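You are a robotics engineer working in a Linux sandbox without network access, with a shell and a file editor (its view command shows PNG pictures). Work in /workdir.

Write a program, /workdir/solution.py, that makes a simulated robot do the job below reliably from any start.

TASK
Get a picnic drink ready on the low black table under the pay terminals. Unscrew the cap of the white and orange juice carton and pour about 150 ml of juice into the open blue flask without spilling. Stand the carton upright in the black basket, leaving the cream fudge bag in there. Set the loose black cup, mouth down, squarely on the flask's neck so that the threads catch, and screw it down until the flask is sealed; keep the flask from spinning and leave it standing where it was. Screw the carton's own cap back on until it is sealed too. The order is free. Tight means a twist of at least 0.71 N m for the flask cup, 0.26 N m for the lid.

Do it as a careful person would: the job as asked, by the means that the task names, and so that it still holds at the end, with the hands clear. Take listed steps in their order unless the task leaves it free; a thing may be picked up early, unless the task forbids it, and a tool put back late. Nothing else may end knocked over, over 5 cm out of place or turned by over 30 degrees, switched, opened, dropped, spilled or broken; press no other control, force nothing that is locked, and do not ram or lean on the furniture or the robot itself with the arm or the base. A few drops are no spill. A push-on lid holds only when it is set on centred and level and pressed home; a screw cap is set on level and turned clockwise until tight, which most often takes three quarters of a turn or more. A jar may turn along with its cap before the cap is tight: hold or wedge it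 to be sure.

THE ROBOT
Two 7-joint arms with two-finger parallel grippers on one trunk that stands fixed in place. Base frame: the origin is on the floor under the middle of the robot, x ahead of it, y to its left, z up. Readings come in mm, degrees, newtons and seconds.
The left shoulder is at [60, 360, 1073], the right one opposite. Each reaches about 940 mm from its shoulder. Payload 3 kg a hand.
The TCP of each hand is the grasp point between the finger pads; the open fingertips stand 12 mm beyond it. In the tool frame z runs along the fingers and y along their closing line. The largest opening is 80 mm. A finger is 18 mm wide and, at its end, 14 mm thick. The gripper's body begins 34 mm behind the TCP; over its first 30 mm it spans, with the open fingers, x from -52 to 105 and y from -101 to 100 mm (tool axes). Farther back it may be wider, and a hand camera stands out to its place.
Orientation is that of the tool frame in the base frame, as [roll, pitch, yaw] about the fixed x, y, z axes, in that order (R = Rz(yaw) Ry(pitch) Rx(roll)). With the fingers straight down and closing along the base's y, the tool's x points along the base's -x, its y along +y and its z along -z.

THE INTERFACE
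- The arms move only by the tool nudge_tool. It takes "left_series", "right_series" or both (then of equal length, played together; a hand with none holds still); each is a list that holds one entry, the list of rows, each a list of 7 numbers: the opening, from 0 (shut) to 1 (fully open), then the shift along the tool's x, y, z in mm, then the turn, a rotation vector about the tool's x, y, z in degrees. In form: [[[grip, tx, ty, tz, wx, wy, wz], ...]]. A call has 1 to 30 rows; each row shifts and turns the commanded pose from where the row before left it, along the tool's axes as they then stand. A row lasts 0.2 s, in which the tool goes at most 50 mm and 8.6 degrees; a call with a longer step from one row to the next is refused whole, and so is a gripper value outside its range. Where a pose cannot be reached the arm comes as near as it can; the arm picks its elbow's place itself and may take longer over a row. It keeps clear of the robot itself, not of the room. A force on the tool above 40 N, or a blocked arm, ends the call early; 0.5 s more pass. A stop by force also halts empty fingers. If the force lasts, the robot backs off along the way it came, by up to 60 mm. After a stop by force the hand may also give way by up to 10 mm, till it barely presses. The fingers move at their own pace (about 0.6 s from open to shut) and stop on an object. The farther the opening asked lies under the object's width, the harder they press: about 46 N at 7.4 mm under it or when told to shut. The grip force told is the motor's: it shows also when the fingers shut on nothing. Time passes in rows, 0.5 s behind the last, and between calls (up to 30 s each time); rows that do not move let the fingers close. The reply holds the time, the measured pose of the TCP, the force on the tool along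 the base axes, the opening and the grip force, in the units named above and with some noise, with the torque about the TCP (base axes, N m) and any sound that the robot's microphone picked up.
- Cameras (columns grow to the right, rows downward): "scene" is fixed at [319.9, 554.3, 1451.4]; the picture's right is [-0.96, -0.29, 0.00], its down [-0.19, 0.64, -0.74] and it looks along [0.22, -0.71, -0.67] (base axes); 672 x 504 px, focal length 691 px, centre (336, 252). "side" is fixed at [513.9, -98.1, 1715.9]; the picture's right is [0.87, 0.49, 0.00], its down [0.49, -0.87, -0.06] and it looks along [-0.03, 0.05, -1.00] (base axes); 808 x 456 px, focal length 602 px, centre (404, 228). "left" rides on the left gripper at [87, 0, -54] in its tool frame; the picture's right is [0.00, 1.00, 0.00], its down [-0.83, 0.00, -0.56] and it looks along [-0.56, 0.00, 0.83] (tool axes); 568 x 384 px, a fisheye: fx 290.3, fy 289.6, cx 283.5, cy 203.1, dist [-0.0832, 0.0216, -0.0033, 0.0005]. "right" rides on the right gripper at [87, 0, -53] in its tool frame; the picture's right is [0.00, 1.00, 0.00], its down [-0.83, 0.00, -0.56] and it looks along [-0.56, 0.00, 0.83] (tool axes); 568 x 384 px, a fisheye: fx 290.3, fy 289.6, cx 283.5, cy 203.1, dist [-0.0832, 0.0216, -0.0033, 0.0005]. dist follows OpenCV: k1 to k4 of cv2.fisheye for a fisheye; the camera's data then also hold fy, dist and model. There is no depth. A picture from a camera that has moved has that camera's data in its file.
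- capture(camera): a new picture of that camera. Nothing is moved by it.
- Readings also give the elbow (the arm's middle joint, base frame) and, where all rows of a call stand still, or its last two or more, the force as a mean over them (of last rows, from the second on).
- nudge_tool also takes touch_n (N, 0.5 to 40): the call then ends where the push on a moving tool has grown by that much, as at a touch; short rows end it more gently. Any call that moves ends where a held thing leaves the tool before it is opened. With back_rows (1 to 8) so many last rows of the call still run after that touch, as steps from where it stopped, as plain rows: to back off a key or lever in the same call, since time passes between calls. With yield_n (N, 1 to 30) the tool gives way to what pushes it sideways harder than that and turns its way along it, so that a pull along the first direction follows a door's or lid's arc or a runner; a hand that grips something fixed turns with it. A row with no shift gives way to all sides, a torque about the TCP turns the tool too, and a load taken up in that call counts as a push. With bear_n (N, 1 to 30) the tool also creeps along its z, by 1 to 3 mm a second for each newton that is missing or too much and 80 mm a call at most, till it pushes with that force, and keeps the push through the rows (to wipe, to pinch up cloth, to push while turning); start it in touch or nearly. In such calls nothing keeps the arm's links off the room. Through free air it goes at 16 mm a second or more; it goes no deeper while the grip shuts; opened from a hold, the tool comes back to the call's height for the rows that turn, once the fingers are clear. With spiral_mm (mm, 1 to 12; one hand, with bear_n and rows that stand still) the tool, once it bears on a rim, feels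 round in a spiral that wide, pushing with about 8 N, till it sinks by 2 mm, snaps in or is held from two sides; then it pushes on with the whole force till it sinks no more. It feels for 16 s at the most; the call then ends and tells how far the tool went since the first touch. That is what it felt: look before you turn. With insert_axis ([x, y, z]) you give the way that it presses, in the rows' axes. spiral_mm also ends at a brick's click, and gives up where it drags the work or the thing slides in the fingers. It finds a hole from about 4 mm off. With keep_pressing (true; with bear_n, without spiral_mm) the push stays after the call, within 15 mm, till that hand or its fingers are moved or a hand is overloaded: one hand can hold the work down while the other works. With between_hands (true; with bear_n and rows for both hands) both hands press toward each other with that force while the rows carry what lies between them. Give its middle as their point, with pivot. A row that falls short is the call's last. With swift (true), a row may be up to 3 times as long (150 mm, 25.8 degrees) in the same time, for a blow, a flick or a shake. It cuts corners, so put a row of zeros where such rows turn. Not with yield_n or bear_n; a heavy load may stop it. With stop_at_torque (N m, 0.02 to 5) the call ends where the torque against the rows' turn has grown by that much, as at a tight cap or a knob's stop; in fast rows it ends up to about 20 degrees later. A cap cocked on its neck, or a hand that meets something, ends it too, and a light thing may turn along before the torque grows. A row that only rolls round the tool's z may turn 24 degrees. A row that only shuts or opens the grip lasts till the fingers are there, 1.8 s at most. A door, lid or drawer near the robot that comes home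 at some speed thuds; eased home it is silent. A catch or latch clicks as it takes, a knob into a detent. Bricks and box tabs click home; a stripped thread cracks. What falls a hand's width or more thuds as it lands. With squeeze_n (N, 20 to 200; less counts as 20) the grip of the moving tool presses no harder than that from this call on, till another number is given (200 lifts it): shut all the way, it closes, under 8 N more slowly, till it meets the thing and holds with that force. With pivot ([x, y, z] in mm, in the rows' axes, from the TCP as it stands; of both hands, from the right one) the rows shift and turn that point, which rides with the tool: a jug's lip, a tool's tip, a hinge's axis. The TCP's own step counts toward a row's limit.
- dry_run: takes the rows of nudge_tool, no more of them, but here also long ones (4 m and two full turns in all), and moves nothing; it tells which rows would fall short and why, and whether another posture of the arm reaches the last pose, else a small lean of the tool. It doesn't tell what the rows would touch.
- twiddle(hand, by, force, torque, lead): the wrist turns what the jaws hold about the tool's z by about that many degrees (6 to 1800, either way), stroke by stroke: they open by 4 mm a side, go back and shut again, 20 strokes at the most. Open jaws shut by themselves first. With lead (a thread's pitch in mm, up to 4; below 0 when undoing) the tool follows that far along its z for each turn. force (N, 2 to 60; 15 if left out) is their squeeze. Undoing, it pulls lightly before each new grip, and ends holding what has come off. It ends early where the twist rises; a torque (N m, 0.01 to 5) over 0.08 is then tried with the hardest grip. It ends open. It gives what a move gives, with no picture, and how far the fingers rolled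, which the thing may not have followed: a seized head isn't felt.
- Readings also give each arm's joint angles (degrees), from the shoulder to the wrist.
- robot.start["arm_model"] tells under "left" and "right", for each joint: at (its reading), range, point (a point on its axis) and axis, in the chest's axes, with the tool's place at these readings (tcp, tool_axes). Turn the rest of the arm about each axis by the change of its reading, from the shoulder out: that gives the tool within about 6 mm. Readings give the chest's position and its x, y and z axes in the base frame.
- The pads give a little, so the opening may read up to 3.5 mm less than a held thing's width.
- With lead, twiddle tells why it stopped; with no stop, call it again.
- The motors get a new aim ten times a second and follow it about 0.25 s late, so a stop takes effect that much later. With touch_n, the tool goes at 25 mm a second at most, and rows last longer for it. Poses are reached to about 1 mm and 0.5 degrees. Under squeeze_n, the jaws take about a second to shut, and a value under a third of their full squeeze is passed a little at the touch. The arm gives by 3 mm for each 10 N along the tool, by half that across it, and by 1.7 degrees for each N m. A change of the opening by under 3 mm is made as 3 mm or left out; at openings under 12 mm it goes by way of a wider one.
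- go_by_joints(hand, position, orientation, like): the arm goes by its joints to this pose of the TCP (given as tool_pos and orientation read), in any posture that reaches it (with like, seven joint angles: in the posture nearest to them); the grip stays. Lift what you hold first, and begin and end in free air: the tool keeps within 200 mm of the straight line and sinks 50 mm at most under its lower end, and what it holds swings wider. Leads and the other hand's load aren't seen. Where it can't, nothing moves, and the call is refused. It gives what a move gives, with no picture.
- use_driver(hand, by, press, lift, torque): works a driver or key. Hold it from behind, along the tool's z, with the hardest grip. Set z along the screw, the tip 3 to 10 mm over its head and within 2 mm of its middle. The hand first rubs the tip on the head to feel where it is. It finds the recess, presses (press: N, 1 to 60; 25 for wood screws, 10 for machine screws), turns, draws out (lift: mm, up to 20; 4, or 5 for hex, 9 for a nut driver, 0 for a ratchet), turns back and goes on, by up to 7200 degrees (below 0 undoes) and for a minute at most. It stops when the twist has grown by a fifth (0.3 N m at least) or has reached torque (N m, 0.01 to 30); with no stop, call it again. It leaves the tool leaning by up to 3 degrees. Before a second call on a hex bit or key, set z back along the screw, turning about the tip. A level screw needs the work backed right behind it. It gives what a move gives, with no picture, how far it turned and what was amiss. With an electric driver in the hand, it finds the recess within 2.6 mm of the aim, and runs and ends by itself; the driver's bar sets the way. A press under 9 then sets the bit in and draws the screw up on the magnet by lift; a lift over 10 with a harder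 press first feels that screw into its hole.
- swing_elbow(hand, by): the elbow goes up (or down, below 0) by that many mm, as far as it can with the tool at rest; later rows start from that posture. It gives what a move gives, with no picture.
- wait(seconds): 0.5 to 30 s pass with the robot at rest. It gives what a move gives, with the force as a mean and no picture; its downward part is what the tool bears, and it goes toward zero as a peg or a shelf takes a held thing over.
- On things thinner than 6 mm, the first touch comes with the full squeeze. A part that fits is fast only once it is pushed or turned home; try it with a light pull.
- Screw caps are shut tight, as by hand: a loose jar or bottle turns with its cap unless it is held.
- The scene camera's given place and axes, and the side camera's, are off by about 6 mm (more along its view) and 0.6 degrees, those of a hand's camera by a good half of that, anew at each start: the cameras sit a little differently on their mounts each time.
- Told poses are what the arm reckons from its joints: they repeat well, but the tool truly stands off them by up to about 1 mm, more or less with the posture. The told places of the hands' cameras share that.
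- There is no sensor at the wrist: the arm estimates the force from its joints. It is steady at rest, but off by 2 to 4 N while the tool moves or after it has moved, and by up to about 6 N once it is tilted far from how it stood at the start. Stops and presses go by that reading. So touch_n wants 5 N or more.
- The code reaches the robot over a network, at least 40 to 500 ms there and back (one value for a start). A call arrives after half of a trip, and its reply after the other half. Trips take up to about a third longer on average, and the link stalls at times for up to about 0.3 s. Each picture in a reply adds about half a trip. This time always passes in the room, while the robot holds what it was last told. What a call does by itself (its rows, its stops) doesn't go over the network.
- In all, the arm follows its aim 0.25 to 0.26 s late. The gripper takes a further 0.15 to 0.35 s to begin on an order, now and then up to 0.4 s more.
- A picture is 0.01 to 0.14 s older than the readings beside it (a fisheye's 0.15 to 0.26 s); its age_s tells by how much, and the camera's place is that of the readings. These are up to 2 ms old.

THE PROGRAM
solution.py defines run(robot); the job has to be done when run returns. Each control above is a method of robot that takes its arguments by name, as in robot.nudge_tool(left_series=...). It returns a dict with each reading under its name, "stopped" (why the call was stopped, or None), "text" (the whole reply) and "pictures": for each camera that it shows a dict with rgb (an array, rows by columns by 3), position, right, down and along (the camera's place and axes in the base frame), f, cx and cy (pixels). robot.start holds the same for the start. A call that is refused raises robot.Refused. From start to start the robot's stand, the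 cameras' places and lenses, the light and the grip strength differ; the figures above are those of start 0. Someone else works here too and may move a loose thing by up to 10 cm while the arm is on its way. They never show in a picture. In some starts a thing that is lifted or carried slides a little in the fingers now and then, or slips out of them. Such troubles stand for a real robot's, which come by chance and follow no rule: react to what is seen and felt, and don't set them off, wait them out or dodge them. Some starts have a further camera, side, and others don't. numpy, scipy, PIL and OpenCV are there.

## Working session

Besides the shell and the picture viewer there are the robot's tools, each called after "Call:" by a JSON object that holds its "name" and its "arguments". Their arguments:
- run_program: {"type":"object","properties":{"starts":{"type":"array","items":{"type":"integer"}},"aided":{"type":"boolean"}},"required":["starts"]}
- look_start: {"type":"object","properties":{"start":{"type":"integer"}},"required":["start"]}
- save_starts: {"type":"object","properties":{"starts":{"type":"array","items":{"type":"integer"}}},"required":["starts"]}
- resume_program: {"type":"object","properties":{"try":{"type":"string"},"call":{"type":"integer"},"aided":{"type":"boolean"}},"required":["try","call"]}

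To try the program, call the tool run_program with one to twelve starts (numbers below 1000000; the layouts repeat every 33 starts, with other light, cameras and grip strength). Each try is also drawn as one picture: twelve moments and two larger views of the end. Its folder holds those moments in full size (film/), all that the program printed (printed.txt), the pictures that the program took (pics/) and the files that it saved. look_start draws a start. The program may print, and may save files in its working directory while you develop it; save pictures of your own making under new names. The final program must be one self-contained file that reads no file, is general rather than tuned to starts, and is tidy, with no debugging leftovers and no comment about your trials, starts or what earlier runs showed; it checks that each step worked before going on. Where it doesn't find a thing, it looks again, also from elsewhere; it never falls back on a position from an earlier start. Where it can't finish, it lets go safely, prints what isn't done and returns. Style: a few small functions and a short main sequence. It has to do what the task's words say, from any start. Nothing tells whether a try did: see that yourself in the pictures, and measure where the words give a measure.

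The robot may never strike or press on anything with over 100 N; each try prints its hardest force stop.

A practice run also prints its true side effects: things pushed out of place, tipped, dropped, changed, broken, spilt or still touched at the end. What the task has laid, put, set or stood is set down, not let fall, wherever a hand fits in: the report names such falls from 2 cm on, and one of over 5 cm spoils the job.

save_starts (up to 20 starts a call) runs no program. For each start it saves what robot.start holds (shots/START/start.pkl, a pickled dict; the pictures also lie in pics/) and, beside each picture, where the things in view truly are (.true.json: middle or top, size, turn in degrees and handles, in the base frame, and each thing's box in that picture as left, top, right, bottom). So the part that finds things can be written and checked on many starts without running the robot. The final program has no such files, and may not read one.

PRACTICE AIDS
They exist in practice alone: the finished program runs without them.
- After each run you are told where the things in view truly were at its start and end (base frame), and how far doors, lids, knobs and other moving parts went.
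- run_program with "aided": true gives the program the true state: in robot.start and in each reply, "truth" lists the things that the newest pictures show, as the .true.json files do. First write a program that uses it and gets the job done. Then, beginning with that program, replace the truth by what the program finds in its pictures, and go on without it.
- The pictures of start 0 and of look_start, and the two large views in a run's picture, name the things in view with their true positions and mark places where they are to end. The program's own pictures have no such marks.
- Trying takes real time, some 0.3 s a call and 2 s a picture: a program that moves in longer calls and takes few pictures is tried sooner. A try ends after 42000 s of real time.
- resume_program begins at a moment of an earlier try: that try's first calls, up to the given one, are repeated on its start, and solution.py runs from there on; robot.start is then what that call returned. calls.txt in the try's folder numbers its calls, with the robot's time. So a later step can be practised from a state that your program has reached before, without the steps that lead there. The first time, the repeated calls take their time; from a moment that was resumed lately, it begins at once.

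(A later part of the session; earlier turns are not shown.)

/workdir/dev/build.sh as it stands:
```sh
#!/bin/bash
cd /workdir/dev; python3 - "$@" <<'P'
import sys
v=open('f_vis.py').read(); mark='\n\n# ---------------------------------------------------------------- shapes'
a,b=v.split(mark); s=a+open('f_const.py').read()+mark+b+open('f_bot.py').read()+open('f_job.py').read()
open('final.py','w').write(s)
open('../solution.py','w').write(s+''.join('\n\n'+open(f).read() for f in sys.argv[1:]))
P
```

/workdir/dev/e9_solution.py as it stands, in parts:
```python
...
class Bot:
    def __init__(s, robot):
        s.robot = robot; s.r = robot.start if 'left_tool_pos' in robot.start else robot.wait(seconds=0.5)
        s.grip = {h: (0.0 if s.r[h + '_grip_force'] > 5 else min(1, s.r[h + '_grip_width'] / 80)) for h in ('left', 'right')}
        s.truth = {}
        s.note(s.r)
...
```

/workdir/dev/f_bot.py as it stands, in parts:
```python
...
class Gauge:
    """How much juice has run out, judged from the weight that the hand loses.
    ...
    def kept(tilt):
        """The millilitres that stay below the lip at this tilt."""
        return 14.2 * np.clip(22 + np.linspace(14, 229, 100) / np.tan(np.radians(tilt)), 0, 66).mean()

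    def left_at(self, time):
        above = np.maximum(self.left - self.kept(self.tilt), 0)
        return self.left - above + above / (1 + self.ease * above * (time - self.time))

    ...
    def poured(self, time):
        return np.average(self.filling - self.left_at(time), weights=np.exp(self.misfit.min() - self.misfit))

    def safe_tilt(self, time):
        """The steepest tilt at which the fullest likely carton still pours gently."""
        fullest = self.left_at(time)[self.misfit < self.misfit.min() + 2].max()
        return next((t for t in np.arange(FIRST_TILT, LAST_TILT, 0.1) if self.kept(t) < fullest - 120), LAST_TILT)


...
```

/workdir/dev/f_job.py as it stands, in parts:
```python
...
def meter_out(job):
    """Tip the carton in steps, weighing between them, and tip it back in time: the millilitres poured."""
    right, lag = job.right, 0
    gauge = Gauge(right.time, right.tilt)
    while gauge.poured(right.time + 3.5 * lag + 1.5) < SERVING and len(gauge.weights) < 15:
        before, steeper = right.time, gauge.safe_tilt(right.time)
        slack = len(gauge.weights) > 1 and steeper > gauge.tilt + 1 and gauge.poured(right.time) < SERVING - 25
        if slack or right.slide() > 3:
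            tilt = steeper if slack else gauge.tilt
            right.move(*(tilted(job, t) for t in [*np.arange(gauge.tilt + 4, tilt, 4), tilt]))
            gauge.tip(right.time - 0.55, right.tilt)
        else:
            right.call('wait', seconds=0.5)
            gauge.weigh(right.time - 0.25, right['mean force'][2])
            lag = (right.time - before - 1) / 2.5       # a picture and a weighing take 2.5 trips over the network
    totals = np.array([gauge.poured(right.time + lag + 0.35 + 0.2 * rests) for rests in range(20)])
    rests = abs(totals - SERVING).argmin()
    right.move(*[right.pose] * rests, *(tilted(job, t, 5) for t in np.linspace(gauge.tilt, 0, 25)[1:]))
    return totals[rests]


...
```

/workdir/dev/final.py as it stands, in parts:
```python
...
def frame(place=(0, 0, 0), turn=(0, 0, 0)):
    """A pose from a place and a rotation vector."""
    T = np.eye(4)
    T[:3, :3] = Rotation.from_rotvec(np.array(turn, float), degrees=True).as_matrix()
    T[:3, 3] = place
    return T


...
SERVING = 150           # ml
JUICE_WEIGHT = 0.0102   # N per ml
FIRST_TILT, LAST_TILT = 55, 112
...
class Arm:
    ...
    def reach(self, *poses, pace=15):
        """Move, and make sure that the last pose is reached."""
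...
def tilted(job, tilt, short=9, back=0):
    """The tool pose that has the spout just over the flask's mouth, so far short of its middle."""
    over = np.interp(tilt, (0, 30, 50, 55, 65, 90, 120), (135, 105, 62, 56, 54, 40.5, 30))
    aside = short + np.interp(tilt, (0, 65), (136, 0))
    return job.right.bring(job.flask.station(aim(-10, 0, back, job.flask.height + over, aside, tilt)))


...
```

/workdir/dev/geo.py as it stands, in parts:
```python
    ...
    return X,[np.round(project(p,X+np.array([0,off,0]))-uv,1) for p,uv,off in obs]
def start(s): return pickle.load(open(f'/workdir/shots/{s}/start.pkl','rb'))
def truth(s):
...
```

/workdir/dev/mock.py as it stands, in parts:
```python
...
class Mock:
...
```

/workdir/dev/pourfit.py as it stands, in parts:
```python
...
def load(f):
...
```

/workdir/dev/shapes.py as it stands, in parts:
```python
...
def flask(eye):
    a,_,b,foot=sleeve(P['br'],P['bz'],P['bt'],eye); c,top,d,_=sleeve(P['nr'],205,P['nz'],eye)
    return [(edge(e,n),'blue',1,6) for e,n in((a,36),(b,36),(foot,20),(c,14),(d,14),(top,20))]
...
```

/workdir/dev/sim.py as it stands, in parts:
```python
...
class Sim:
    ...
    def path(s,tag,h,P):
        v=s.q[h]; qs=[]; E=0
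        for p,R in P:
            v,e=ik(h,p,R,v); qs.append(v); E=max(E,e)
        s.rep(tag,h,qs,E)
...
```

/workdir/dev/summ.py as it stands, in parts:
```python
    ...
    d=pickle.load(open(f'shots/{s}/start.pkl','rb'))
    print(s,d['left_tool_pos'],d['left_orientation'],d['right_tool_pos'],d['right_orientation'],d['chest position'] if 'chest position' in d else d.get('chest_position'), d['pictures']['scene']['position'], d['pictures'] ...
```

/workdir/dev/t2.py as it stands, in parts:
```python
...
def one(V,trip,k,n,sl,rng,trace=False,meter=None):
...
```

```bash
cd /workdir/dev; python3 - <<'E'
def sub(f,a,b,n=1):
    s=open(f).read(); assert s.count(a)==n,(f,a,s.count(a)); open(f,'w').write(s.replace(a,b))
sub('f_bot.py','''        """The steepest tilt at which the fullest likely carton still pours gently."""
        fullest = self.left_at(time)[self.misfit < self.misfit.min() + 2].max()
        return next((t for t in np.arange(FIRST_TILT, LAST_TILT, 0.1) if self.kept(t) < fullest - 120), LAST_TILT)
''','''        """The steepest tilt at which the fullest likely carton pours gently, and more so toward the end."""
        fullest = self.left_at(time)[self.misfit < self.misfit.min() + 2].max()
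        stays = fullest - min(120, SERVING + 65 - self.poured(time))
        return next((t for t in np.arange(FIRST_TILT, LAST_TILT, 0.1) if self.kept(t) < stays), LAST_TILT)
''')
sub('f_job.py','''        slack = len(gauge.weights) > 1 and steeper > gauge.tilt + 1 and gauge.poured(right.time) < SERVING - 25
''','''        slack = len(gauge.weights) > 1 and right.time > gauge.time + 5.5 and steeper > gauge.tilt + 0.5
''')
import pickle
keys=[]
for s in (23,24,25,27,31):
    d=pickle.load(open(f'/workdir/shots/{s}/start.pkl','rb')); keys.append(round(d['right_tool_pos'][0]+1000*round(d['right_tool_pos'][2]/4)))
    print(s,d['right_tool_pos'],d['left_tool_pos'])
for s in (18,21,20,26,28,29,30):
    d=pickle.load(open(f'/workdir/shots/{s}/start.pkl','rb')); print(s,d['right_tool_pos'],d['left_tool_pos'])
E
./build.sh; python3 t2.py | tail -6
```

```text
23 [521.9, -276.1, 1127.9] [508.2, 189.9, 1108.7]
24 [464.4, -141.2, 1115.8] [521.0, 290.4, 1074.6]
25 [572.3, -209.9, 1068.8] [487.4, 249.5, 1106.7]
27 [614.9, -282.3, 1116.4] [500.5, 188.5, 1091.1]
31 [459.1, -156.0, 1103.2] [599.9, 233.4, 1056.0]
18 [560.6, -375.7, 1053.9] [546.6, 118.2, 1102.7]
21 [474.7, -274.8, 1070.3] [526.6, 156.0, 1095.3]
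20 [613.2, -286.3, 1065.8] [475.2, 211.9, 1104.1]
26 [524.0, -133.1, 1109.3] [463.1, 233.1, 1059.6]
28 [606.7, -308.0, 1144.1] [481.6, 227.1, 1148.1]
29 [574.0, -252.1, 1095.6] [647.7, 231.2, 1056.3]
30 [629.3, -276.9, 1132.6] [600.4, 195.2, 1128.8]
nominal poured 149 sd 7.3 [135 160] est 150 sd 0.3 flow 24.4 max 28.1 qmax 15 19
k wide poured 153 sd 6.4 [144 166] est 150 sd 0.2 flow 24.1 max 27.2 qmax 17 24
n1.5 poured 146 sd 6.1 [134 159] est 150 sd 0.2 flow 23.6 max 27.3 qmax 11 13
n2.5 poured 157 sd 6.4 [143 167] est 150 sd 0.2 flow 24.9 max 29.3 qmax 21 26
slope.85 poured 137 sd 5.0 [130 146] est 150 sd 0.2 flow 26.2 max 29.8 qmax 12 15
slope1.15 poured 160 sd 9.3 [139 171] est 150 sd 0.2 flow 24.9 max 29.4 qmax 18 22
```

```bash
cd /workdir/dev; cat > t4.py <<'E'
from t2 import *
old=S.Gauge.weigh
def mk(sc):
    def weigh(self,time,force):
        offset=force/JUICE_WEIGHT+self.left_at(time)
        if self.weights:
            self.misfit+=2.5*np.log1p(((offset-np.mean(self.weights,axis=0))/sc)**2/4)
        self.weights.append(offset)
    return weigh
for name in sys.argv[1:]:
    S.Gauge.weigh=old if name=='old' else mk(float(name))
    for label,kr,n,sl in(('k0',0,2,1),('k.15',.15,2,1),('n2.5',.05,2.5,1),('slope.85',.05,2,.85)):
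        rng=np.random.default_rng(1); o=np.array([one(rng.uniform(280,500),rng.uniform(.04,.5),4.9*np.exp(rng.normal(0,kr)),n,sl,rng) for i in range(50)])
        print(name,label,'poured %.1f sd %.1f [%.0f %.0f]'%(o[:,0].mean(),o[:,0].std(),o[:,0].min(),o[:,0].max()),'flow %.1f max %.1f'%(o[:,2].mean(),o[:,2].max()),'qmax %.0f %.0f'%(o[:,3].mean(),o[:,3].max()),flush=True)
E
(python3 t4.py old 1.2 > o1.txt &  python3 t4.py 1.6 2.2 > o2.txt; wait); cat o1.txt o2.txt; python3 pourfit.py 2>/dev/null | tail -12
```

```text
old k0 poured 149.9 sd 4.6 [141 161] flow 24.5 max 29.8 qmax 15 17
old k.15 poured 150.8 sd 4.9 [142 160] flow 24.7 max 30.5 qmax 15 18
old n2.5 poured 155.4 sd 5.0 [144 167] flow 24.9 max 30.7 qmax 20 24
old slope.85 poured 140.5 sd 6.9 [128 159] flow 25.8 max 31.5 qmax 13 16
1.2 k0 poured 150.4 sd 4.3 [141 159] flow 24.4 max 30.0 qmax 15 18
1.2 k.15 poured 148.7 sd 5.3 [137 164] flow 23.8 max 29.3 qmax 15 19
1.2 n2.5 poured 155.5 sd 6.3 [138 170] flow 22.9 max 30.4 qmax 21 25
1.2 slope.85 poured 141.5 sd 8.3 [129 163] flow 25.4 max 30.7 qmax 13 16
1.6 k0 poured 148.9 sd 4.3 [141 161] flow 23.5 max 29.2 qmax 15 17
1.6 k.15 poured 149.8 sd 5.2 [139 161] flow 23.5 max 28.0 qmax 15 19
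1.6 n2.5 poured 156.7 sd 5.4 [142 169] flow 24.2 max 31.2 qmax 21 27
1.6 slope.85 poured 141.8 sd 6.8 [126 157] flow 25.8 max 31.3 qmax 13 16
2.2 k0 poured 149.9 sd 5.0 [141 165] flow 24.6 max 29.2 qmax 15 16
2.2 k.15 poured 150.2 sd 4.1 [143 165] flow 24.6 max 30.4 qmax 15 18
2.2 n2.5 poured 155.6 sd 5.1 [141 167] flow 24.0 max 29.2 qmax 20 25
2.2 slope.85 poured 141.7 sd 6.4 [130 154] flow 26.0 max 31.6 qmax 13 17
5 [ 0  0  0  0 -1  1  0  0  0 -2  1  1  4  0  1  0 -1 -2 -2  0  1]
6 [ 0  0  0  0 -1  1  1 -1  2 -2 -3 -1  1  1  0  1  1  0 -1  2]
7 [ 0  0  0  0  0  0  2 -2  0 -1  1  0  1  0 -2  1]
8 [ 0  0  0  0 -2  2  0  0  0  0  0 -1  1]
9 [ 0  0  0  0  1 -1  0  0  0  1 -1  0  0]
10 [ 1 -1  0  0 -1  1  1 -1  0 -1 -1  0  1  1  0  0]
11 [-1  1  1 -1 -6  6  0  3  0 -3  0 -1  1]
12 [ 0  0  1 -1  0  0  0  0  0  1  0 -1 -3  3]
13 [ 0  0  0  0  0  0  1 -1 -2  0  1  1  4  2 -1 -2 -3]
14 [-1  1  1 -1  0  0 -1  1  1  0 -1 -2  2]
15 [ 0  0  0  0 -1  1  0  0 -1  0  1  3  0  0 -1  1 -2 -2  2]
16 [-1  1  0  0  0  0 -1  1  1 -1 -3  3]
```

```bash
cd /workdir/dev; cat > x_cal.py <<'E'
# ---- calibration: at some starts pour beside the flask and stop
_run = run; _meter2 = meter_out
def run(robot):
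    global meter_out, STEPS
    if round(robot.start['right_tool_pos'][0]) in (522, 464, 572, 615, 459):
        def meter_out(job):
            job.flask.pose = frame(turn=-10 * Z) @ frame((-75, 15, 0)) @ frame(turn=10 * Z) @ job.flask.pose
            job.right.reach(tilted(job, FIRST_TILT))
            return _meter2(job)
        STEPS = STEPS[:3]
    _run(robot)
E
./build.sh x_log.py x_cal.py; python3 -c "
import numpy as np,sys
sys.path.insert(0,'/workdir/dev')
from final import *
print((frame(turn=-10 * Z) @ frame((-75, 15, 0)) @ frame(turn=10 * Z) @ frame((619,-195,556))).round(2))"; python3 -m pyflakes final.py
```

```text
[[   1.      0.      0.    547.74]
 [   0.      1.      0.   -167.2 ]
 [   0.      0.      1.    556.  ]
 [   0.      0.      0.      1.  ]]
python3.13: No module named pyflakes
```

```bash
cd /workdir/dev; sed -i 's/(-75, 15, 0)/(-80, -10, 0)/' x_cal.py; ./build.sh x_log.py x_cal.py; timeout 60 python3 -c "
import mock, numpy as np, final as S
m=mock.Mock(400,.2,4.9,2,1,np.random.default_rng(0)); S.run(m); print(m.V0-m.V,m.calls,m.t,m.turn)" 2>&1 | tail -3; wc -l final.py
```

```text
  reply = getattr(self.robot, control)(**arguments)
Done: the juice is in the flask, the carton is in the basket, and both are sealed.
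154.56149095660783 221 293.6500000000325 362.4
927 final.py
```

Call:
{"name": "run_program", "arguments": {"starts": [18,20,21,26,28,29,30,23,24,25,27,31], "aided": true}}

```text
start 18: the program ran to its end; ended at 403 s after 247 calls; force stops 0; side effects: none; picture: runs/013_start18/film.png
truly, at the start (base frame, mm): juice carton middle [570.0, 80.0, 672.0], turned 180.0 degrees; vacuum flask middle [619.0, -195.0, 682.0], turned 180.0 degrees; black plastic basket top [693.0, 6.0, 558.0], turned -101.0 degrees; left terminal finish key middle [616.0, -261.0, 1010.0], slid to -0.0 (shut 0.0, open 3.0); right terminal cancel key middle [531.0, -519.0, 1010.0], slid to -0.0 (shut 0.0, open 3.0); left terminal remove key middle [625.0, -233.0, 1010.0], slid to -0.0 (shut 0.0, open 3.0); right terminal remove key middle [521.0, -547.0, 1010.0], slid to -0.0 (shut 0.0, open 3.0); left terminal cancel key middle [634.0, -206.0, 1010.0], slid to -0.0 (shut 0.0, open 3.0); right terminal finish key middle [512.0, -574.0, 1010.0], slid to -0.0 (shut 0.0, open 3.0); lid middle [570.0, 80.0, 787.0], turned 180.0 degrees
truly, at the end (base frame, mm): juice carton middle [698.0, 21.0, 676.0], turned 170.0 degrees; vacuum flask middle [616.0, -191.0, 682.0], turned 174.0 degrees; black plastic basket top [693.0, 6.0, 558.0], turned -101.0 degrees; flask cup middle [616.0, -191.0, 787.0], turned 174.0 degrees; lid middle [698.0, 21.0, 791.0], turned 73.0 degrees; left terminal cancel key middle [634.0, -206.0, 1010.0], slid to -0.0 (shut 0.0, open 3.0); left terminal remove key middle [625.0, -233.0, 1010.0], slid to -0.0 (shut 0.0, open 3.0); left terminal finish key middle [616.0, -261.0, 1010.0], slid to -0.0 (shut 0.0, open 3.0); fudge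 bag middle [681.0, -71.0, 604.0], turned -99.0 degrees; laminated offer sheet middle [612.0, -45.0, 555.0], turned -101.0 degrees; black plastic basket middle [693.0, 6.0, 598.0], turned -105.0 degrees; crumpled carrier bag middle [545.0, -96.0, 353.0], its own corners [[473.0, -191.0, 323.0], [571.0, -212.0, 350.0], [638.0, -9.0, 353.0], [521.0, 23.0, 323.0]], 62% lying open; right terminal cancel key middle [531.0, -519.0, 1010.0], slid to -0.0 (shut 0.0, open 3.0); right terminal remove key middle [521.0, -547.0, 1010.0], slid to -0.0 (shut 0.0, open 3.0)
truly, parts that move: left terminal finish key slides from 0 (shut) to 3 (open) mm: -0 at the start, -0 to -0 on the way, -0 at the end; right terminal cancel key slides from 0 (shut) to 3 (open) mm: -0 at the start, -0 to -0 on the way, -0 at the end; left terminal remove key slides from 0 (shut) to 3 (open) mm: -0 at the start, -0 to -0 on the way, -0 at the end; right terminal remove key slides from 0 (shut) to 3 (open) mm: -0 at the start, -0 to -0 on the way, -0 at the end; left terminal cancel key slides from 0 (shut) to 3 (open) mm: -0 at the start, -0 to -0 on the way, -0 at the end; right terminal finish key slides from 0 (shut) to 3 (open) mm: -0 at the start, -0 to -0 on the way, -0 at the end
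poured 150
turned 372
Done: the juice is in the flask, the carton is in the basket, and both are sealed.

start 20: the program ran to its end; ended at 395 s after 250 calls; force stops 0; side effects: none; picture: runs/013_start20/film.png
truly, at the start (base frame, mm): juice carton middle [570.0, 130.0, 672.0], turned -180.0 degrees; vacuum flask middle [619.0, -145.0, 682.0], turned -180.0 degrees; black plastic basket top [693.0, 56.0, 558.0], turned -101.0 degrees; left terminal finish key middle [616.0, -211.0, 1010.0], slid to -0.0 (shut 0.0, open 3.0); left terminal remove key middle [625.0, -183.0, 1010.0], slid to -0.0 (shut 0.0, open 3.0); left terminal cancel key middle [634.0, -156.0, 1010.0], slid to -0.0 (shut 0.0, open 3.0); right terminal cancel key middle [531.0, -469.0, 1010.0], slid to -0.0 (shut 0.0, open 3.0); right terminal remove key middle [522.0, -497.0, 1010.0], slid to -0.0 (shut 0.0, open 3.0); lid middle [570.0, 130.0, 787.0], turned -180.0 degrees
truly, at the end (base frame, mm): juice carton middle [698.0, 76.0, 676.0], turned 169.0 degrees; vacuum flask middle [618.0, -149.0, 682.0], turned 175.0 degrees; black plastic basket top [693.0, 56.0, 558.0], turned -101.0 degrees; flask cup middle [618.0, -149.0, 788.0], turned 179.0 degrees; lid middle [698.0, 76.0, 791.0], turned 80.0 degrees; left terminal cancel key middle [634.0, -156.0, 1010.0], slid to -0.0 (shut 0.0, open 3.0); left terminal remove key middle [625.0, -183.0, 1010.0], slid to -0.0 (shut 0.0, open 3.0); left terminal finish key middle [616.0, -211.0, 1010.0], slid to -0.0 (shut 0.0, open 3.0); fudge bag middle [681.0, -21.0, 604.0], turned -99.0 degrees; laminated offer sheet middle [612.0, 5.0, 555.0], turned -101.0 degrees; black plastic basket middle [693.0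, 56.0, 598.0], turned -105.0 degrees; right terminal cancel key middle [531.0, -469.0, 1010.0], slid to -0.0 (shut 0.0, open 3.0); right terminal remove key middle [522.0, -497.0, 1010.0], slid to -0.0 (shut 0.0, open 3.0)
truly, parts that move: left terminal finish key slides from 0 (shut) to 3 (open) mm: -0 at the start, -0 to -0 on the way, -0 at the end; left terminal remove key slides from 0 (shut) to 3 (open) mm: -0 at the start, -0 to -0 on the way, -0 at the end; left terminal cancel key slides from 0 (shut) to 3 (open) mm: -0 at the start, -0 to -0 on the way, -0 at the end; right terminal cancel key slides from 0 (shut) to 3 (open) mm: -0 at the start, -0 to -0 on the way, -0 at the end; right terminal remove key slides from 0 (shut) to 3 (open) mm: -0 at the start, -0 to -0 on the way, -0 at the end; right terminal finish key slides from 0 (shut) to 3 (open) mm: -0 at the start, -0 to -0 on the way, -0 at the end
poured 150
turned 365
Done: the juice is in the flask, the carton is in the basket, and both are sealed.

start 21: the program ran to its end; ended at 420 s after 228 calls; force stops 0; side effects: none; picture: runs/013_start21/film.png
truly, at the start (base frame, mm): juice carton middle [570.0, 80.0, 672.0], turned 180.0 degrees; vacuum flask middle [619.0, -195.0, 682.0], turned 180.0 degrees; black plastic basket top [693.0, 6.0, 558.0], turned -101.0 degrees; left terminal finish key middle [616.0, -261.0, 1010.0], slid to -0.0 (shut 0.0, open 3.0); left terminal remove key middle [625.0, -233.0, 1010.0], slid to -0.0 (shut 0.0, open 3.0); left terminal cancel key middle [634.0, -206.0, 1010.0], slid to -0.0 (shut 0.0, open 3.0); right terminal cancel key middle [531.0, -519.0, 1010.0], slid to -0.0 (shut 0.0, open 3.0); right terminal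 remove key middle [521.0, -547.0, 1010.0], slid to -0.0 (shut 0.0, open 3.0); right terminal finish key middle [512.0, -574.0, 1010.0], slid to -0.0 (shut 0.0, open 3.0); lid middle [570.0, 80.0, 787.0], turned 180.0 degrees
truly, at the end (base frame, mm): juice carton middle [696.0, 23.0, 676.0], turned 169.0 degrees; vacuum flask middle [619.0, -194.0, 682.0], turned 175.0 degrees; black plastic basket top [693.0, 6.0, 558.0], turned -101.0 degrees; flask cup middle [619.0, -194.0, 787.0], turned 169.0 degrees; lid middle [696.0, 23.0, 791.0], turned 79.0 degrees; left terminal cancel key middle [634.0, -206.0, 1010.0], slid to -0.0 (shut 0.0, open 3.0); left terminal remove key middle [625.0, -233.0, 1010.0], slid to -0.0 (shut 0.0, open 3.0); left terminal finish key middle [616.0, -261.0, 1010.0], slid to -0.0 (shut 0.0, open 3.0); fudge bag middle [681.0, -71.0, 604.0], turned -99.0 degrees; laminated offer sheet middle [612.0, -45.0, 555.0], turned -100.0 degrees; black plastic basket middle [693.0, 6.0, 598.0], turned -105.0 degrees; right terminal cancel key middle [531.0, -519.0, 1010.0], slid to -0.0 (shut 0.0, open 3.0); right terminal remove key middle [521.0, -547.0, 1010.0], slid to -0.0 (shut 0.0, open 3.0)
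truly, parts that move: left terminal finish key slides from 0 (shut) to 3 (open) mm: -0 at the start, -0 to -0 on the way, -0 at the end; left terminal remove key slides from 0 (shut) to 3 (open) mm: -0 at the start, -0 to -0 on the way, -0 at the end; left terminal cancel key slides from 0 (shut) to 3 (open) mm: -0 at the start, -0 to -0 on the way, -0 at the end; right terminal cancel key slides from 0 (shut) to 3 (open) mm: -0 at the start, -0 to -0 on the way, -0 at the end; right terminal remove key slides from 0 (shut) to 3 (open) mm: -0 at the start, -0 to -0 on the way, -0 at the end; right terminal finish key slides from 0 (shut) to 3 (open) mm: -0 at the start, -0 to -0 on the way, -0 at the end
poured 150
Once more: the cup slipped out of the fingers.
turned 372
Done: the juice is in the flask, the carton is in the basket, and both are sealed.

start 26: the program ran to its end; ended at 445 s after 260 calls; force stops 0; side effects: none; picture: runs/013_start26/film.png
truly, at the start (base frame, mm): juice carton middle [570.0, 180.0, 672.0], turned 180.0 degrees; vacuum flask middle [619.0, -95.0, 682.0], turned 180.0 degrees; black plastic basket top [693.0, 106.0, 558.0], turned -101.0 degrees; left terminal finish key middle [616.0, -161.0, 1010.0], slid to -0.0 (shut 0.0, open 3.0); left terminal remove key middle [625.0, -133.0, 1010.0], slid to -0.0 (shut 0.0, open 3.0); left terminal cancel key middle [634.0, -106.0, 1010.0], slid to -0.0 (shut 0.0, open 3.0); lid middle [570.0, 180.0, 787.0], turned 180.0 degrees; right terminal cancel key middle [531.0, -419.0, 1010.0], slid to -0.0 (shut 0.0, open 3.0); right terminal remove key middle [521.0, -447.0, 1010.0], slid to -0.0 (shut 0.0, open 3.0); right terminal finish key middle [512.0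, -474.0, 1010.0], slid to -0.0 (shut 0.0, open 3.0)
truly, at the end (base frame, mm): juice carton middle [694.0, 123.0, 676.0], turned 170.0 degrees; vacuum flask middle [609.0, -95.0, 682.0], turned 174.0 degrees; black plastic basket top [693.0, 106.0, 558.0], turned -101.0 degrees; flask cup middle [609.0, -95.0, 788.0], turned 176.0 degrees; lid middle [694.0, 123.0, 791.0], turned 79.0 degrees; fudge bag middle [681.0, 29.0, 604.0], turned -99.0 degrees; laminated offer sheet middle [612.0, 55.0, 555.0], turned -101.0 degrees; black plastic basket middle [693.0, 106.0, 598.0], turned -105.0 degrees; right terminal cancel key middle [531.0, -419.0, 1010.0], slid to -0.0 (shut 0.0, open 3.0); right terminal remove key middle [521.0, -447.0, 1010.0], slid to -0.0 (shut 0.0, open 3.0)
truly, parts that move: left terminal finish key slides from 0 (shut) to 3 (open) mm: -0 at the start, -0 to -0 on the way, -0 at the end; left terminal remove key slides from 0 (shut) to 3 (open) mm: -0 at the start, -0 to -0 on the way, -0 at the end; left terminal cancel key slides from 0 (shut) to 3 (open) mm: -0 at the start, -0 to -0 on the way, -0 at the end; right terminal cancel key slides from 0 (shut) to 3 (open) mm: -0 at the start, -0 to -0 on the way, -0 at the end; right terminal remove key slides from 0 (shut) to 3 (open) mm: -0 at the start, -0 to -0 on the way, -0 at the end; right terminal finish key slides from 0 (shut) to 3 (open) mm: -0 at the start, -0 to -0 on the way, -0 at the end
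poured 150
Once more: the cup slipped out of the fingers.
turned 360
Done: the juice is in the flask, the carton is in the basket, and both are sealed.

start 28: the program ran to its end; ended at 378 s after 240 calls; force stops 0; side effects: none; picture: runs/013_start28/film.png
truly, at the start (base frame, mm): juice carton middle [570.0, 130.0, 672.0], turned 180.0 degrees; vacuum flask middle [619.0, -145.0, 682.0], turned 180.0 degrees; black plastic basket top [693.0, 56.0, 558.0], turned -101.0 degrees; left terminal finish key middle [616.0, -211.0, 1010.0], slid to -0.0 (shut 0.0, open 3.0); left terminal remove key middle [625.0, -183.0, 1010.0], slid to -0.0 (shut 0.0, open 3.0); left terminal cancel key middle [634.0, -156.0, 1010.0], slid to -0.0 (shut 0.0, open 3.0); right terminal cancel key middle [531.0, -469.0, 1010.0], slid to -0.0 (shut 0.0, open 3.0); right terminal remove key middle [521.0, -497.0, 1010.0], slid to -0.0 (shut 0.0, open 3.0); right terminal finish key middle [512.0, -524.0, 1010.0], slid to -0.0 (shut 0.0, open 3.0); lid middle [570.0, 130.0, 787.0], turned 180.0 degrees
truly, at the end (base frame, mm): juice carton middle [695.0, 73.0, 676.0], turned 171.0 degrees; vacuum flask middle [619.0, -147.0, 682.0], turned 175.0 degrees; black plastic basket top [693.0, 56.0, 558.0], turned -101.0 degrees; flask cup middle [619.0, -147.0, 787.0], turned 172.0 degrees; lid middle [695.0, 73.0, 791.0], turned 84.0 degrees; left terminal cancel key middle [634.0, -156.0, 1010.0], slid to -0.0 (shut 0.0, open 3.0); left terminal remove key middle [625.0, -183.0, 1010.0], slid to -0.0 (shut 0.0, open 3.0); left terminal finish key middle [616.0, -211.0, 1010.0], slid to -0.0 (shut 0.0, open 3.0); fudge bag middle [681.0, -21.0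, 604.0], turned -99.0 degrees; laminated offer sheet middle [612.0, 5.0, 555.0], turned -101.0 degrees; black plastic basket middle [693.0, 56.0, 598.0], turned -105.0 degrees; right terminal cancel key middle [531.0, -469.0, 1010.0], slid to -0.0 (shut 0.0, open 3.0)
truly, parts that move: left terminal finish key slides from 0 (shut) to 3 (open) mm: -0 at the start, -0 to -0 on the way, -0 at the end; left terminal remove key slides from 0 (shut) to 3 (open) mm: -0 at the start, -0 to -0 on the way, -0 at the end; left terminal cancel key slides from 0 (shut) to 3 (open) mm: -0 at the start, -0 to -0 on the way, -0 at the end; right terminal cancel key slides from 0 (shut) to 3 (open) mm: -0 at the start, -0 to -0 on the way, -0 at the end; right terminal remove key slides from 0 (shut) to 3 (open) mm: -0 at the start, -0 to -0 on the way, -0 at the end; right terminal finish key slides from 0 (shut) to 3 (open) mm: -0 at the start, -0 to -0 on the way, -0 at the end
poured 150
turned 368
Done: the juice is in the flask, the carton is in the basket, and both are sealed.

start 29: the program ran to its end; ended at 359 s after 229 calls; force stops 0; side effects: none; picture: runs/013_start29/film.png
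truly, at the start (base frame, mm): juice carton middle [570.0, 130.0, 672.0], turned 180.0 degrees; vacuum flask middle [619.0, -145.0, 682.0], turned 180.0 degrees; black plastic basket top [693.0, 56.0, 558.0], turned -101.0 degrees; left terminal finish key middle [616.0, -211.0, 1010.0], slid to -0.0 (shut 0.0, open 3.0); left terminal remove key middle [625.0, -183.0, 1010.0], slid to -0.0 (shut 0.0, open 3.0); left terminal cancel key middle [634.0, -156.0, 1010.0], slid to -0.0 (shut 0.0, open 3.0); right terminal cancel key middle [531.0, -469.0, 1010.0], slid to -0.0 (shut 0.0, open 3.0); right terminal remove key middle [521.0, -497.0, 1010.0], slid to -0.0 (shut 0.0, open 3.0); right terminal finish key middle [512.0, -524.0, 1010.0], slid to -0.0 (shut 0.0, open 3.0); lid middle [570.0, 130.0, 787.0], turned 180.0 degrees
truly, at the end (base frame, mm): juice carton middle [697.0, 70.0, 676.0], turned 169.0 degrees; vacuum flask middle [617.0, -149.0, 682.0], turned 175.0 degrees; black plastic basket top [693.0, 56.0, 558.0], turned -101.0 degrees; flask cup middle [617.0, -149.0, 787.0], turned 175.0 degrees; lid middle [697.0, 70.0, 791.0], turned 83.0 degrees; left terminal cancel key middle [634.0, -156.0, 1010.0], slid to -0.0 (shut 0.0, open 3.0); left terminal remove key middle [625.0, -183.0, 1010.0], slid to -0.0 (shut 0.0, open 3.0); left terminal finish key middle [616.0, -211.0, 1010.0], slid to -0.0 (shut 0.0, open 3.0); fudge bag middle [681.0, -21.0, 604.0], turned -99.0 degrees; laminated offer sheet middle [612.0, 5.0, 555.0], turned -101.0 degrees; black plastic basket middle [693.0, 56.0, 598.0], turned -105.0 degrees; right terminal cancel key middle [531.0, -469.0, 1010.0], slid to -0.0 (shut 0.0, open 3.0); right terminal remove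 key middle [521.0, -497.0, 1010.0], slid to -0.0 (shut 0.0, open 3.0)
truly, parts that move: left terminal finish key slides from 0 (shut) to 3 (open) mm: -0 at the start, -0 to -0 on the way, -0 at the end; left terminal remove key slides from 0 (shut) to 3 (open) mm: -0 at the start, -0 to -0 on the way, -0 at the end; left terminal cancel key slides from 0 (shut) to 3 (open) mm: -0 at the start, -0 to -0 on the way, -0 at the end; right terminal cancel key slides from 0 (shut) to 3 (open) mm: -0 at the start, -0 to -0 on the way, -0 at the end; right terminal remove key slides from 0 (shut) to 3 (open) mm: -0 at the start, -0 to -0 on the way, -0 at the end; right terminal finish key slides from 0 (shut) to 3 (open) mm: -0 at the start, -0 to -0 on the way, -0 at the end
poured 150
turned 371
Done: the juice is in the flask, the carton is in the basket, and both are sealed.

start 30: the program ran to its end; ended at 457 s after 260 calls; force stops 0; side effects: none; picture: runs/013_start30/film.png
truly, at the start (base frame, mm): juice carton middle [570.0, 130.0, 672.0], turned 180.0 degrees; vacuum flask middle [619.0, -145.0, 682.0], turned 180.0 degrees; black plastic basket top [693.0, 56.0, 558.0], turned -101.0 degrees; left terminal finish key middle [616.0, -211.0, 1010.0], slid to -0.0 (shut 0.0, open 3.0); left terminal remove key middle [625.0, -183.0, 1010.0], slid to -0.0 (shut 0.0, open 3.0); left terminal cancel key middle [634.0, -156.0, 1010.0], slid to -0.0 (shut 0.0, open 3.0); right terminal cancel key middle [531.0, -469.0, 1010.0], slid to -0.0 (shut 0.0, open 3.0); right terminal remove key middle [521.0, -497.0, 1010.0], slid to -0.0 (shut 0.0, open 3.0); right terminal finish key middle [512.0, -524.0, 1010.0], slid to -0.0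 (shut 0.0, open 3.0); lid middle [570.0, 130.0, 787.0], turned 180.0 degrees
truly, at the end (base frame, mm): juice carton middle [700.0, 71.0, 676.0], turned 168.0 degrees; vacuum flask middle [616.0, -143.0, 682.0], turned 172.0 degrees; black plastic basket top [693.0, 56.0, 558.0], turned -101.0 degrees; flask cup middle [616.0, -143.0, 787.0], turned 168.0 degrees; lid middle [700.0, 71.0, 791.0], turned 78.0 degrees; left terminal cancel key middle [634.0, -156.0, 1010.0], slid to -0.0 (shut 0.0, open 3.0); left terminal remove key middle [625.0, -183.0, 1010.0], slid to -0.0 (shut 0.0, open 3.0); left terminal finish key middle [616.0, -211.0, 1010.0], slid to -0.0 (shut 0.0, open 3.0); fudge bag middle [681.0, -21.0, 604.0], turned -99.0 degrees; laminated offer sheet middle [612.0, 5.0, 555.0], turned -101.0 degrees; black plastic basket middle [693.0, 56.0, 598.0], turned -105.0 degrees; right terminal cancel key middle [531.0, -469.0, 1010.0], slid to -0.0 (shut 0.0, open 3.0); right terminal remove key middle [521.0, -497.0, 1010.0], slid to -0.0 (shut 0.0, open 3.0)
truly, parts that move: left terminal finish key slides from 0 (shut) to 3 (open) mm: -0 at the start, -0 to -0 on the way, -0 at the end; left terminal remove key slides from 0 (shut) to 3 (open) mm: -0 at the start, -0 to -0 on the way, -0 at the end; left terminal cancel key slides from 0 (shut) to 3 (open) mm: -0 at the start, -0 to -0 on the way, -0 at the end; right terminal cancel key slides from 0 (shut) to 3 (open) mm: -0 at the start, -0 to -0 on the way, -0 at the end; right terminal remove key slides from 0 (shut) to 3 (open) mm: -0 at the start, -0 to -0 on the way, -0 at the end; right terminal finish key slides from 0 (shut) to 3 (open) mm: -0 at the start, -0 to -0 on the way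, -0 at the end
Once more: the carton slid in the fingers.
poured 150
turned 370
Done: the juice is in the flask, the carton is in the basket, and both are sealed.

start 23: the program ran to its end; ended at 166 s after 127 calls; force stops 0; side effects: spilled 128 ml or g; open juice is still touched; open juice/cap is still touched; something was spilt; picture: runs/013_start23/film.png
truly, at the start (base frame, mm): juice carton middle [570.0, 130.0, 672.0], turned 180.0 degrees; vacuum flask middle [619.0, -145.0, 682.0], turned 180.0 degrees; black plastic basket top [693.0, 56.0, 558.0], turned -101.0 degrees; left terminal finish key middle [616.0, -211.0, 1010.0], slid to -0.0 (shut 0.0, open 3.0); left terminal remove key middle [625.0, -183.0, 1010.0], slid to -0.0 (shut 0.0, open 3.0); left terminal cancel key middle [634.0, -156.0, 1010.0], slid to -0.0 (shut 0.0, open 3.0); right terminal cancel key middle [531.0, -469.0, 1010.0], slid to -0.0 (shut 0.0, open 3.0); right terminal remove key middle [521.0, -497.0, 1010.0], slid to -0.0 (shut 0.0, open 3.0); right terminal finish key middle [512.0, -524.0, 1010.0], slid to -0.0 (shut 0.0, open 3.0); lid middle [570.0, 130.0, 787.0], turned 180.0 degrees
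truly, at the end (base frame, mm): juice carton middle [507.0, 15.0, 828.0], turned 170.0 degrees; vacuum flask middle [619.0, -145.0, 682.0], turned 180.0 degrees; black plastic basket top [693.0, 56.0, 558.0], turned -101.0 degrees; lid middle [677.0, 344.0, 925.0], turned 44.0 degrees; left terminal cancel key middle [634.0, -156.0, 1010.0], slid to -0.0 (shut 0.0, open 3.0); left terminal remove key middle [625.0, -183.0, 1010.0], slid to -0.0 (shut 0.0, open 3.0); flask cup middle [517.0, -100.0, 589.0], turned 180.0 degrees; left terminal finish key middle [616.0, -211.0, 1010.0], slid to -0.0 (shut 0.0, open 3.0); fudge bag middle [681.0, -21.0, 604.0], turned -99.0 degrees; laminated offer sheet middle [612.0, 5.0, 555.0], turned -101.0 degrees; black plastic basket middle [693.0, 56.0, 598.0], turned -105.0 degrees; grey resident card middle [610.0, 780.0, 920.0], turned -90.0 degrees
truly, parts that move: left terminal finish key slides from 0 (shut) to 3 (open) mm: -0 at the start, -0 to -0 on the way, -0 at the end; left terminal remove key slides from 0 (shut) to 3 (open) mm: -0 at the start, -0 to -0 on the way, -0 at the end; left terminal cancel key slides from 0 (shut) to 3 (open) mm: -0 at the start, -0 to -0 on the way, -0 at the end; right terminal cancel key slides from 0 (shut) to 3 (open) mm: -0 at the start, -0 to -0 on the way, -0 at the end; right terminal remove key slides from 0 (shut) to 3 (open) mm: -0 at the start, -0 to -0 on the way, -0 at the end; right terminal finish key slides from 0 (shut) to 3 (open) mm: -0 at the start, -0 to -0 on the way, -0 at the end
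poured 150
Done: the juice is in the flask, the carton is in the basket, and both are sealed.

start 24: the program ran to its end; ended at 179 s after 98 calls; force stops 0; side effects: spilled 151 ml or g; open juice is still touched; open juice/cap is still touched; something was spilt; picture: runs/013_start24/film.png
truly, at the start (base frame, mm): juice carton middle [570.0, 180.0, 672.0], turned 180.0 degrees; vacuum flask middle [619.0, -95.0, 682.0], turned -180.0 degrees; black plastic basket top [693.0, 106.0, 558.0], turned -101.0 degrees; left terminal finish key middle [616.0, -161.0, 1010.0], slid to -0.0 (shut 0.0, open 3.0); left terminal remove key middle [625.0, -133.0, 1010.0], slid to -0.0 (shut 0.0, open 3.0); left terminal cancel key middle [634.0, -106.0, 1010.0], slid to -0.0 (shut 0.0, open 3.0); right terminal cancel key middle [531.0, -419.0, 1010.0], slid to -0.0 (shut 0.0, open 3.0); lid middle [570.0, 180.0, 787.0], turned 180.0 degrees; right terminal remove key middle [522.0, -447.0, 1010.0], slid to -0.0 (shut 0.0, open 3.0); right terminal finish key middle [513.0, -474.0, 1010.0], slid to -0.0 (shut 0.0, open 3.0)
truly, at the end (base frame, mm): juice carton middle [507.0, 66.0, 826.0], turned 170.0 degrees; vacuum flask middle [619.0, -95.0, 682.0], turned 180.0 degrees; black plastic basket top [693.0, 106.0, 558.0], turned -101.0 degrees; lid middle [678.0, 392.0, 924.0], turned 45.0 degrees; left terminal cancel key middle [634.0, -106.0, 1010.0], slid to -0.0 (shut 0.0, open 3.0); left terminal remove key middle [625.0, -133.0, 1010.0], slid to -0.0 (shut 0.0, open 3.0); flask cup middle [517.0, -50.0, 589.0], turned 180.0 degrees; left terminal finish key middle [616.0, -161.0, 1010.0], slid to -0.0 (shut 0.0, open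 3.0); fudge bag middle [681.0, 29.0, 604.0], turned -99.0 degrees; laminated offer sheet middle [612.0, 55.0, 555.0], turned -100.0 degrees; black plastic basket middle [693.0, 106.0, 598.0], turned -105.0 degrees
truly, parts that move: left terminal finish key slides from 0 (shut) to 3 (open) mm: -0 at the start, -0 to -0 on the way, -0 at the end; left terminal remove key slides from 0 (shut) to 3 (open) mm: -0 at the start, -0 to -0 on the way, -0 at the end; left terminal cancel key slides from 0 (shut) to 3 (open) mm: -0 at the start, -0 to -0 on the way, -0 at the end; right terminal cancel key slides from 0 (shut) to 3 (open) mm: -0 at the start, -0 to -0 on the way, -0 at the end; right terminal remove key slides from 0 (shut) to 3 (open) mm: -0 at the start, -0 to -0 on the way, -0 at the end; right terminal finish key slides from 0 (shut) to 3 (open) mm: -0 at the start, -0 to -0 on the way, -0 at the end
poured 150
Done: the juice is in the flask, the carton is in the basket, and both are sealed.

start 25: the program ran to its end; ended at 157 s after 135 calls; force stops 0; side effects: spilled 149 ml or g; open juice is still touched; open juice/cap is still touched; something was spilt; picture: runs/013_start25/film.png
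truly, at the start (base frame, mm): juice carton middle [570.0, 130.0, 672.0], turned 180.0 degrees; vacuum flask middle [619.0, -145.0, 682.0], turned 180.0 degrees; black plastic basket top [693.0, 56.0, 558.0], turned -101.0 degrees; left terminal finish key middle [616.0, -211.0, 1010.0], slid to -0.0 (shut 0.0, open 3.0); left terminal remove key middle [625.0, -183.0, 1010.0], slid to -0.0 (shut 0.0, open 3.0); left terminal cancel key middle [634.0, -156.0, 1010.0], slid to -0.0 (shut 0.0, open 3.0); right terminal cancel key middle [531.0, -469.0, 1010.0], slid to -0.0 (shut 0.0, open 3.0); right terminal remove key middle [521.0, -497.0, 1010.0], slid to -0.0 (shut 0.0, open 3.0); lid middle [570.0, 130.0, 787.0], turned 180.0 degrees
truly, at the end (base frame, mm): juice carton middle [507.0, 15.0, 826.0], turned 170.0 degrees; vacuum flask middle [619.0, -145.0, 682.0], turned 180.0 degrees; black plastic basket top [693.0, 56.0, 558.0], turned -101.0 degrees; lid middle [680.0, 345.0, 925.0], turned 42.0 degrees; left terminal cancel key middle [634.0, -156.0, 1010.0], slid to -0.0 (shut 0.0, open 3.0); left terminal remove key middle [625.0, -183.0, 1010.0], slid to -0.0 (shut 0.0, open 3.0); flask cup middle [517.0, -100.0, 589.0], turned 180.0 degrees; left terminal finish key middle [616.0, -211.0, 1010.0], slid to -0.0 (shut 0.0, open 3.0); fudge bag middle [681.0, -21.0, 604.0], turned -99.0 degrees; laminated offer sheet middle [612.0, 5.0, 555.0], turned -101.0 degrees; black plastic basket middle [693.0, 56.0, 598.0], turned -105.0 degrees
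truly, parts that move: left terminal finish key slides from 0 (shut) to 3 (open) mm: -0 at the start, -0 to -0 on the way, -0 at the end; left terminal remove key slides from 0 (shut) to 3 (open) mm: -0 at the start, -0 to -0 on the way, -0 at the end; left terminal cancel key slides from 0 (shut) to 3 (open) mm: -0 at the start, -0 to -0 on the way, -0 at the end; right terminal cancel key slides from 0 (shut) to 3 (open) mm: -0 at the start, -0 to -0 on the way, -0 at the end; right terminal remove key slides from 0 (shut) to 3 (open) mm: -0 at the start, -0 to -0 on the way, -0 at the end; right terminal finish key slides from 0 (shut) to 3 (open) mm: -0 at the start, -0 to -0 on the way, -0 at the end
poured 150
Done: the juice is in the flask, the carton is in the basket, and both are sealed.

start 27: the program ran to its end; ended at 176 s after 131 calls; force stops 0; side effects: spilled 142 ml or g; open juice is still touched; open juice/cap is still touched; something was spilt; picture: runs/013_start27/film.png
truly, at the start (base frame, mm): juice carton middle [570.0, 130.0, 672.0], turned -180.0 degrees; vacuum flask middle [619.0, -145.0, 682.0], turned -180.0 degrees; black plastic basket top [693.0, 56.0, 558.0], turned -101.0 degrees; left terminal finish key middle [616.0, -211.0, 1010.0], slid to -0.0 (shut 0.0, open 3.0); left terminal remove key middle [625.0, -183.0, 1010.0], slid to -0.0 (shut 0.0, open 3.0); left terminal cancel key middle [634.0, -156.0, 1010.0], slid to -0.0 (shut 0.0, open 3.0); right terminal cancel key middle [531.0, -469.0, 1010.0], slid to -0.0 (shut 0.0, open 3.0); right terminal remove key middle [522.0, -497.0, 1010.0], slid to -0.0 (shut 0.0, open 3.0); right terminal finish key middle [513.0, -524.0,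 1010.0], slid to -0.0 (shut 0.0, open 3.0); lid middle [570.0, 130.0, 787.0], turned -180.0 degrees
truly, at the end (base frame, mm): juice carton middle [508.0, 16.0, 827.0], turned 170.0 degrees; vacuum flask middle [619.0, -145.0, 682.0], turned 180.0 degrees; black plastic basket top [693.0, 56.0, 558.0], turned -101.0 degrees; lid middle [678.0, 345.0, 925.0], turned 43.0 degrees; left terminal cancel key middle [634.0, -156.0, 1010.0], slid to -0.0 (shut 0.0, open 3.0); left terminal remove key middle [625.0, -183.0, 1010.0], slid to -0.0 (shut 0.0, open 3.0); flask cup middle [517.0, -100.0, 589.0], turned 180.0 degrees; left terminal finish key middle [616.0, -211.0, 1010.0], slid to -0.0 (shut 0.0, open 3.0); fudge bag middle [681.0, -21.0, 604.0], turned -99.0 degrees; laminated offer sheet middle [612.0, 5.0, 555.0], turned -100.0 degrees; black plastic basket middle [693.0, 56.0, 598.0], turned -105.0 degrees; grey resident card middle [610.0, 780.0, 920.0], turned -90.0 degrees
truly, parts that move: left terminal finish key slides from 0 (shut) to 3 (open) mm: -0 at the start, -0 to -0 on the way, -0 at the end; left terminal remove key slides from 0 (shut) to 3 (open) mm: -0 at the start, -0 to -0 on the way, -0 at the end; left terminal cancel key slides from 0 (shut) to 3 (open) mm: -0 at the start, -0 to -0 on the way, -0 at the end; right terminal cancel key slides from 0 (shut) to 3 (open) mm: -0 at the start, -0 to -0 on the way, -0 at the end; right terminal remove key slides from 0 (shut) to 3 (open) mm: -0 at the start, -0 to -0 on the way, -0 at the end; right terminal finish key slides from 0 (shut) to 3 (open) mm: -0 at the start, -0 to -0 on the way, -0 at the end
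poured 150
Done: the juice is in the flask, the carton is in the basket, and both are sealed.

start 31: the program ran to its end; ended at 192 s after 138 calls; force stops 0; side effects: spilled 147 ml or g; open juice is still touched; open juice/cap is still touched; something was spilt; picture: runs/013_start31/film.png
truly, at the start (base frame, mm): juice carton middle [570.0, 130.0, 672.0], turned 180.0 degrees; vacuum flask middle [619.0, -145.0, 682.0], turned 180.0 degrees; black plastic basket top [693.0, 56.0, 558.0], turned -101.0 degrees; left terminal finish key middle [616.0, -211.0, 1010.0], slid to -0.0 (shut 0.0, open 3.0); left terminal remove key middle [625.0, -183.0, 1010.0], slid to -0.0 (shut 0.0, open 3.0); left terminal cancel key middle [634.0, -156.0, 1010.0], slid to -0.0 (shut 0.0, open 3.0); lid middle [570.0, 130.0, 787.0], turned 180.0 degrees; right terminal cancel key middle [531.0, -469.0, 1010.0], slid to -0.0 (shut 0.0, open 3.0); right terminal remove key middle [521.0, -497.0, 1010.0], slid to -0.0 (shut 0.0, open 3.0); right terminal finish key middle [512.0, -524.0, 1010.0], slid to -0.0 (shut 0.0, open 3.0)
truly, at the end (base frame, mm): juice carton middle [507.0, 17.0, 824.0], turned 170.0 degrees; vacuum flask middle [619.0, -145.0, 682.0], turned 180.0 degrees; black plastic basket top [693.0, 56.0, 558.0], turned -101.0 degrees; lid middle [685.0, 345.0, 924.0], turned 44.0 degrees; left terminal cancel key middle [634.0, -156.0, 1010.0], slid to -0.0 (shut 0.0, open 3.0); left terminal remove key middle [625.0, -183.0, 1010.0], slid to -0.0 (shut 0.0, open 3.0); flask cup middle [517.0, -100.0, 589.0], turned 180.0 degrees; left terminal finish key middle [616.0, -211.0, 1010.0], slid to -0.0 (shut 0.0,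 open 3.0); fudge bag middle [681.0, -21.0, 604.0], turned -99.0 degrees; laminated offer sheet middle [612.0, 5.0, 555.0], turned -101.0 degrees; black plastic basket middle [693.0, 56.0, 598.0], turned -105.0 degrees; grey resident card middle [610.0, 780.0, 920.0], turned -90.0 degrees
truly, parts that move: left terminal finish key slides from 0 (shut) to 3 (open) mm: -0 at the start, -0 to -0 on the way, -0 at the end; left terminal remove key slides from 0 (shut) to 3 (open) mm: -0 at the start, -0 to -0 on the way, -0 at the end; left terminal cancel key slides from 0 (shut) to 3 (open) mm: -0 at the start, -0 to -0 on the way, -0 at the end; right terminal cancel key slides from 0 (shut) to 3 (open) mm: -0 at the start, -0 to -0 on the way, -0 at the end; right terminal remove key slides from 0 (shut) to 3 (open) mm: -0 at the start, -0 to -0 on the way, -0 at the end; right terminal finish key slides from 0 (shut) to 3 (open) mm: -0 at the start, -0 to -0 on the way, -0 at the end
Once more: the carton slid in the fingers.
poured 150
Done: the juice is in the flask, the carton is in the basket, and both are sealed.
```

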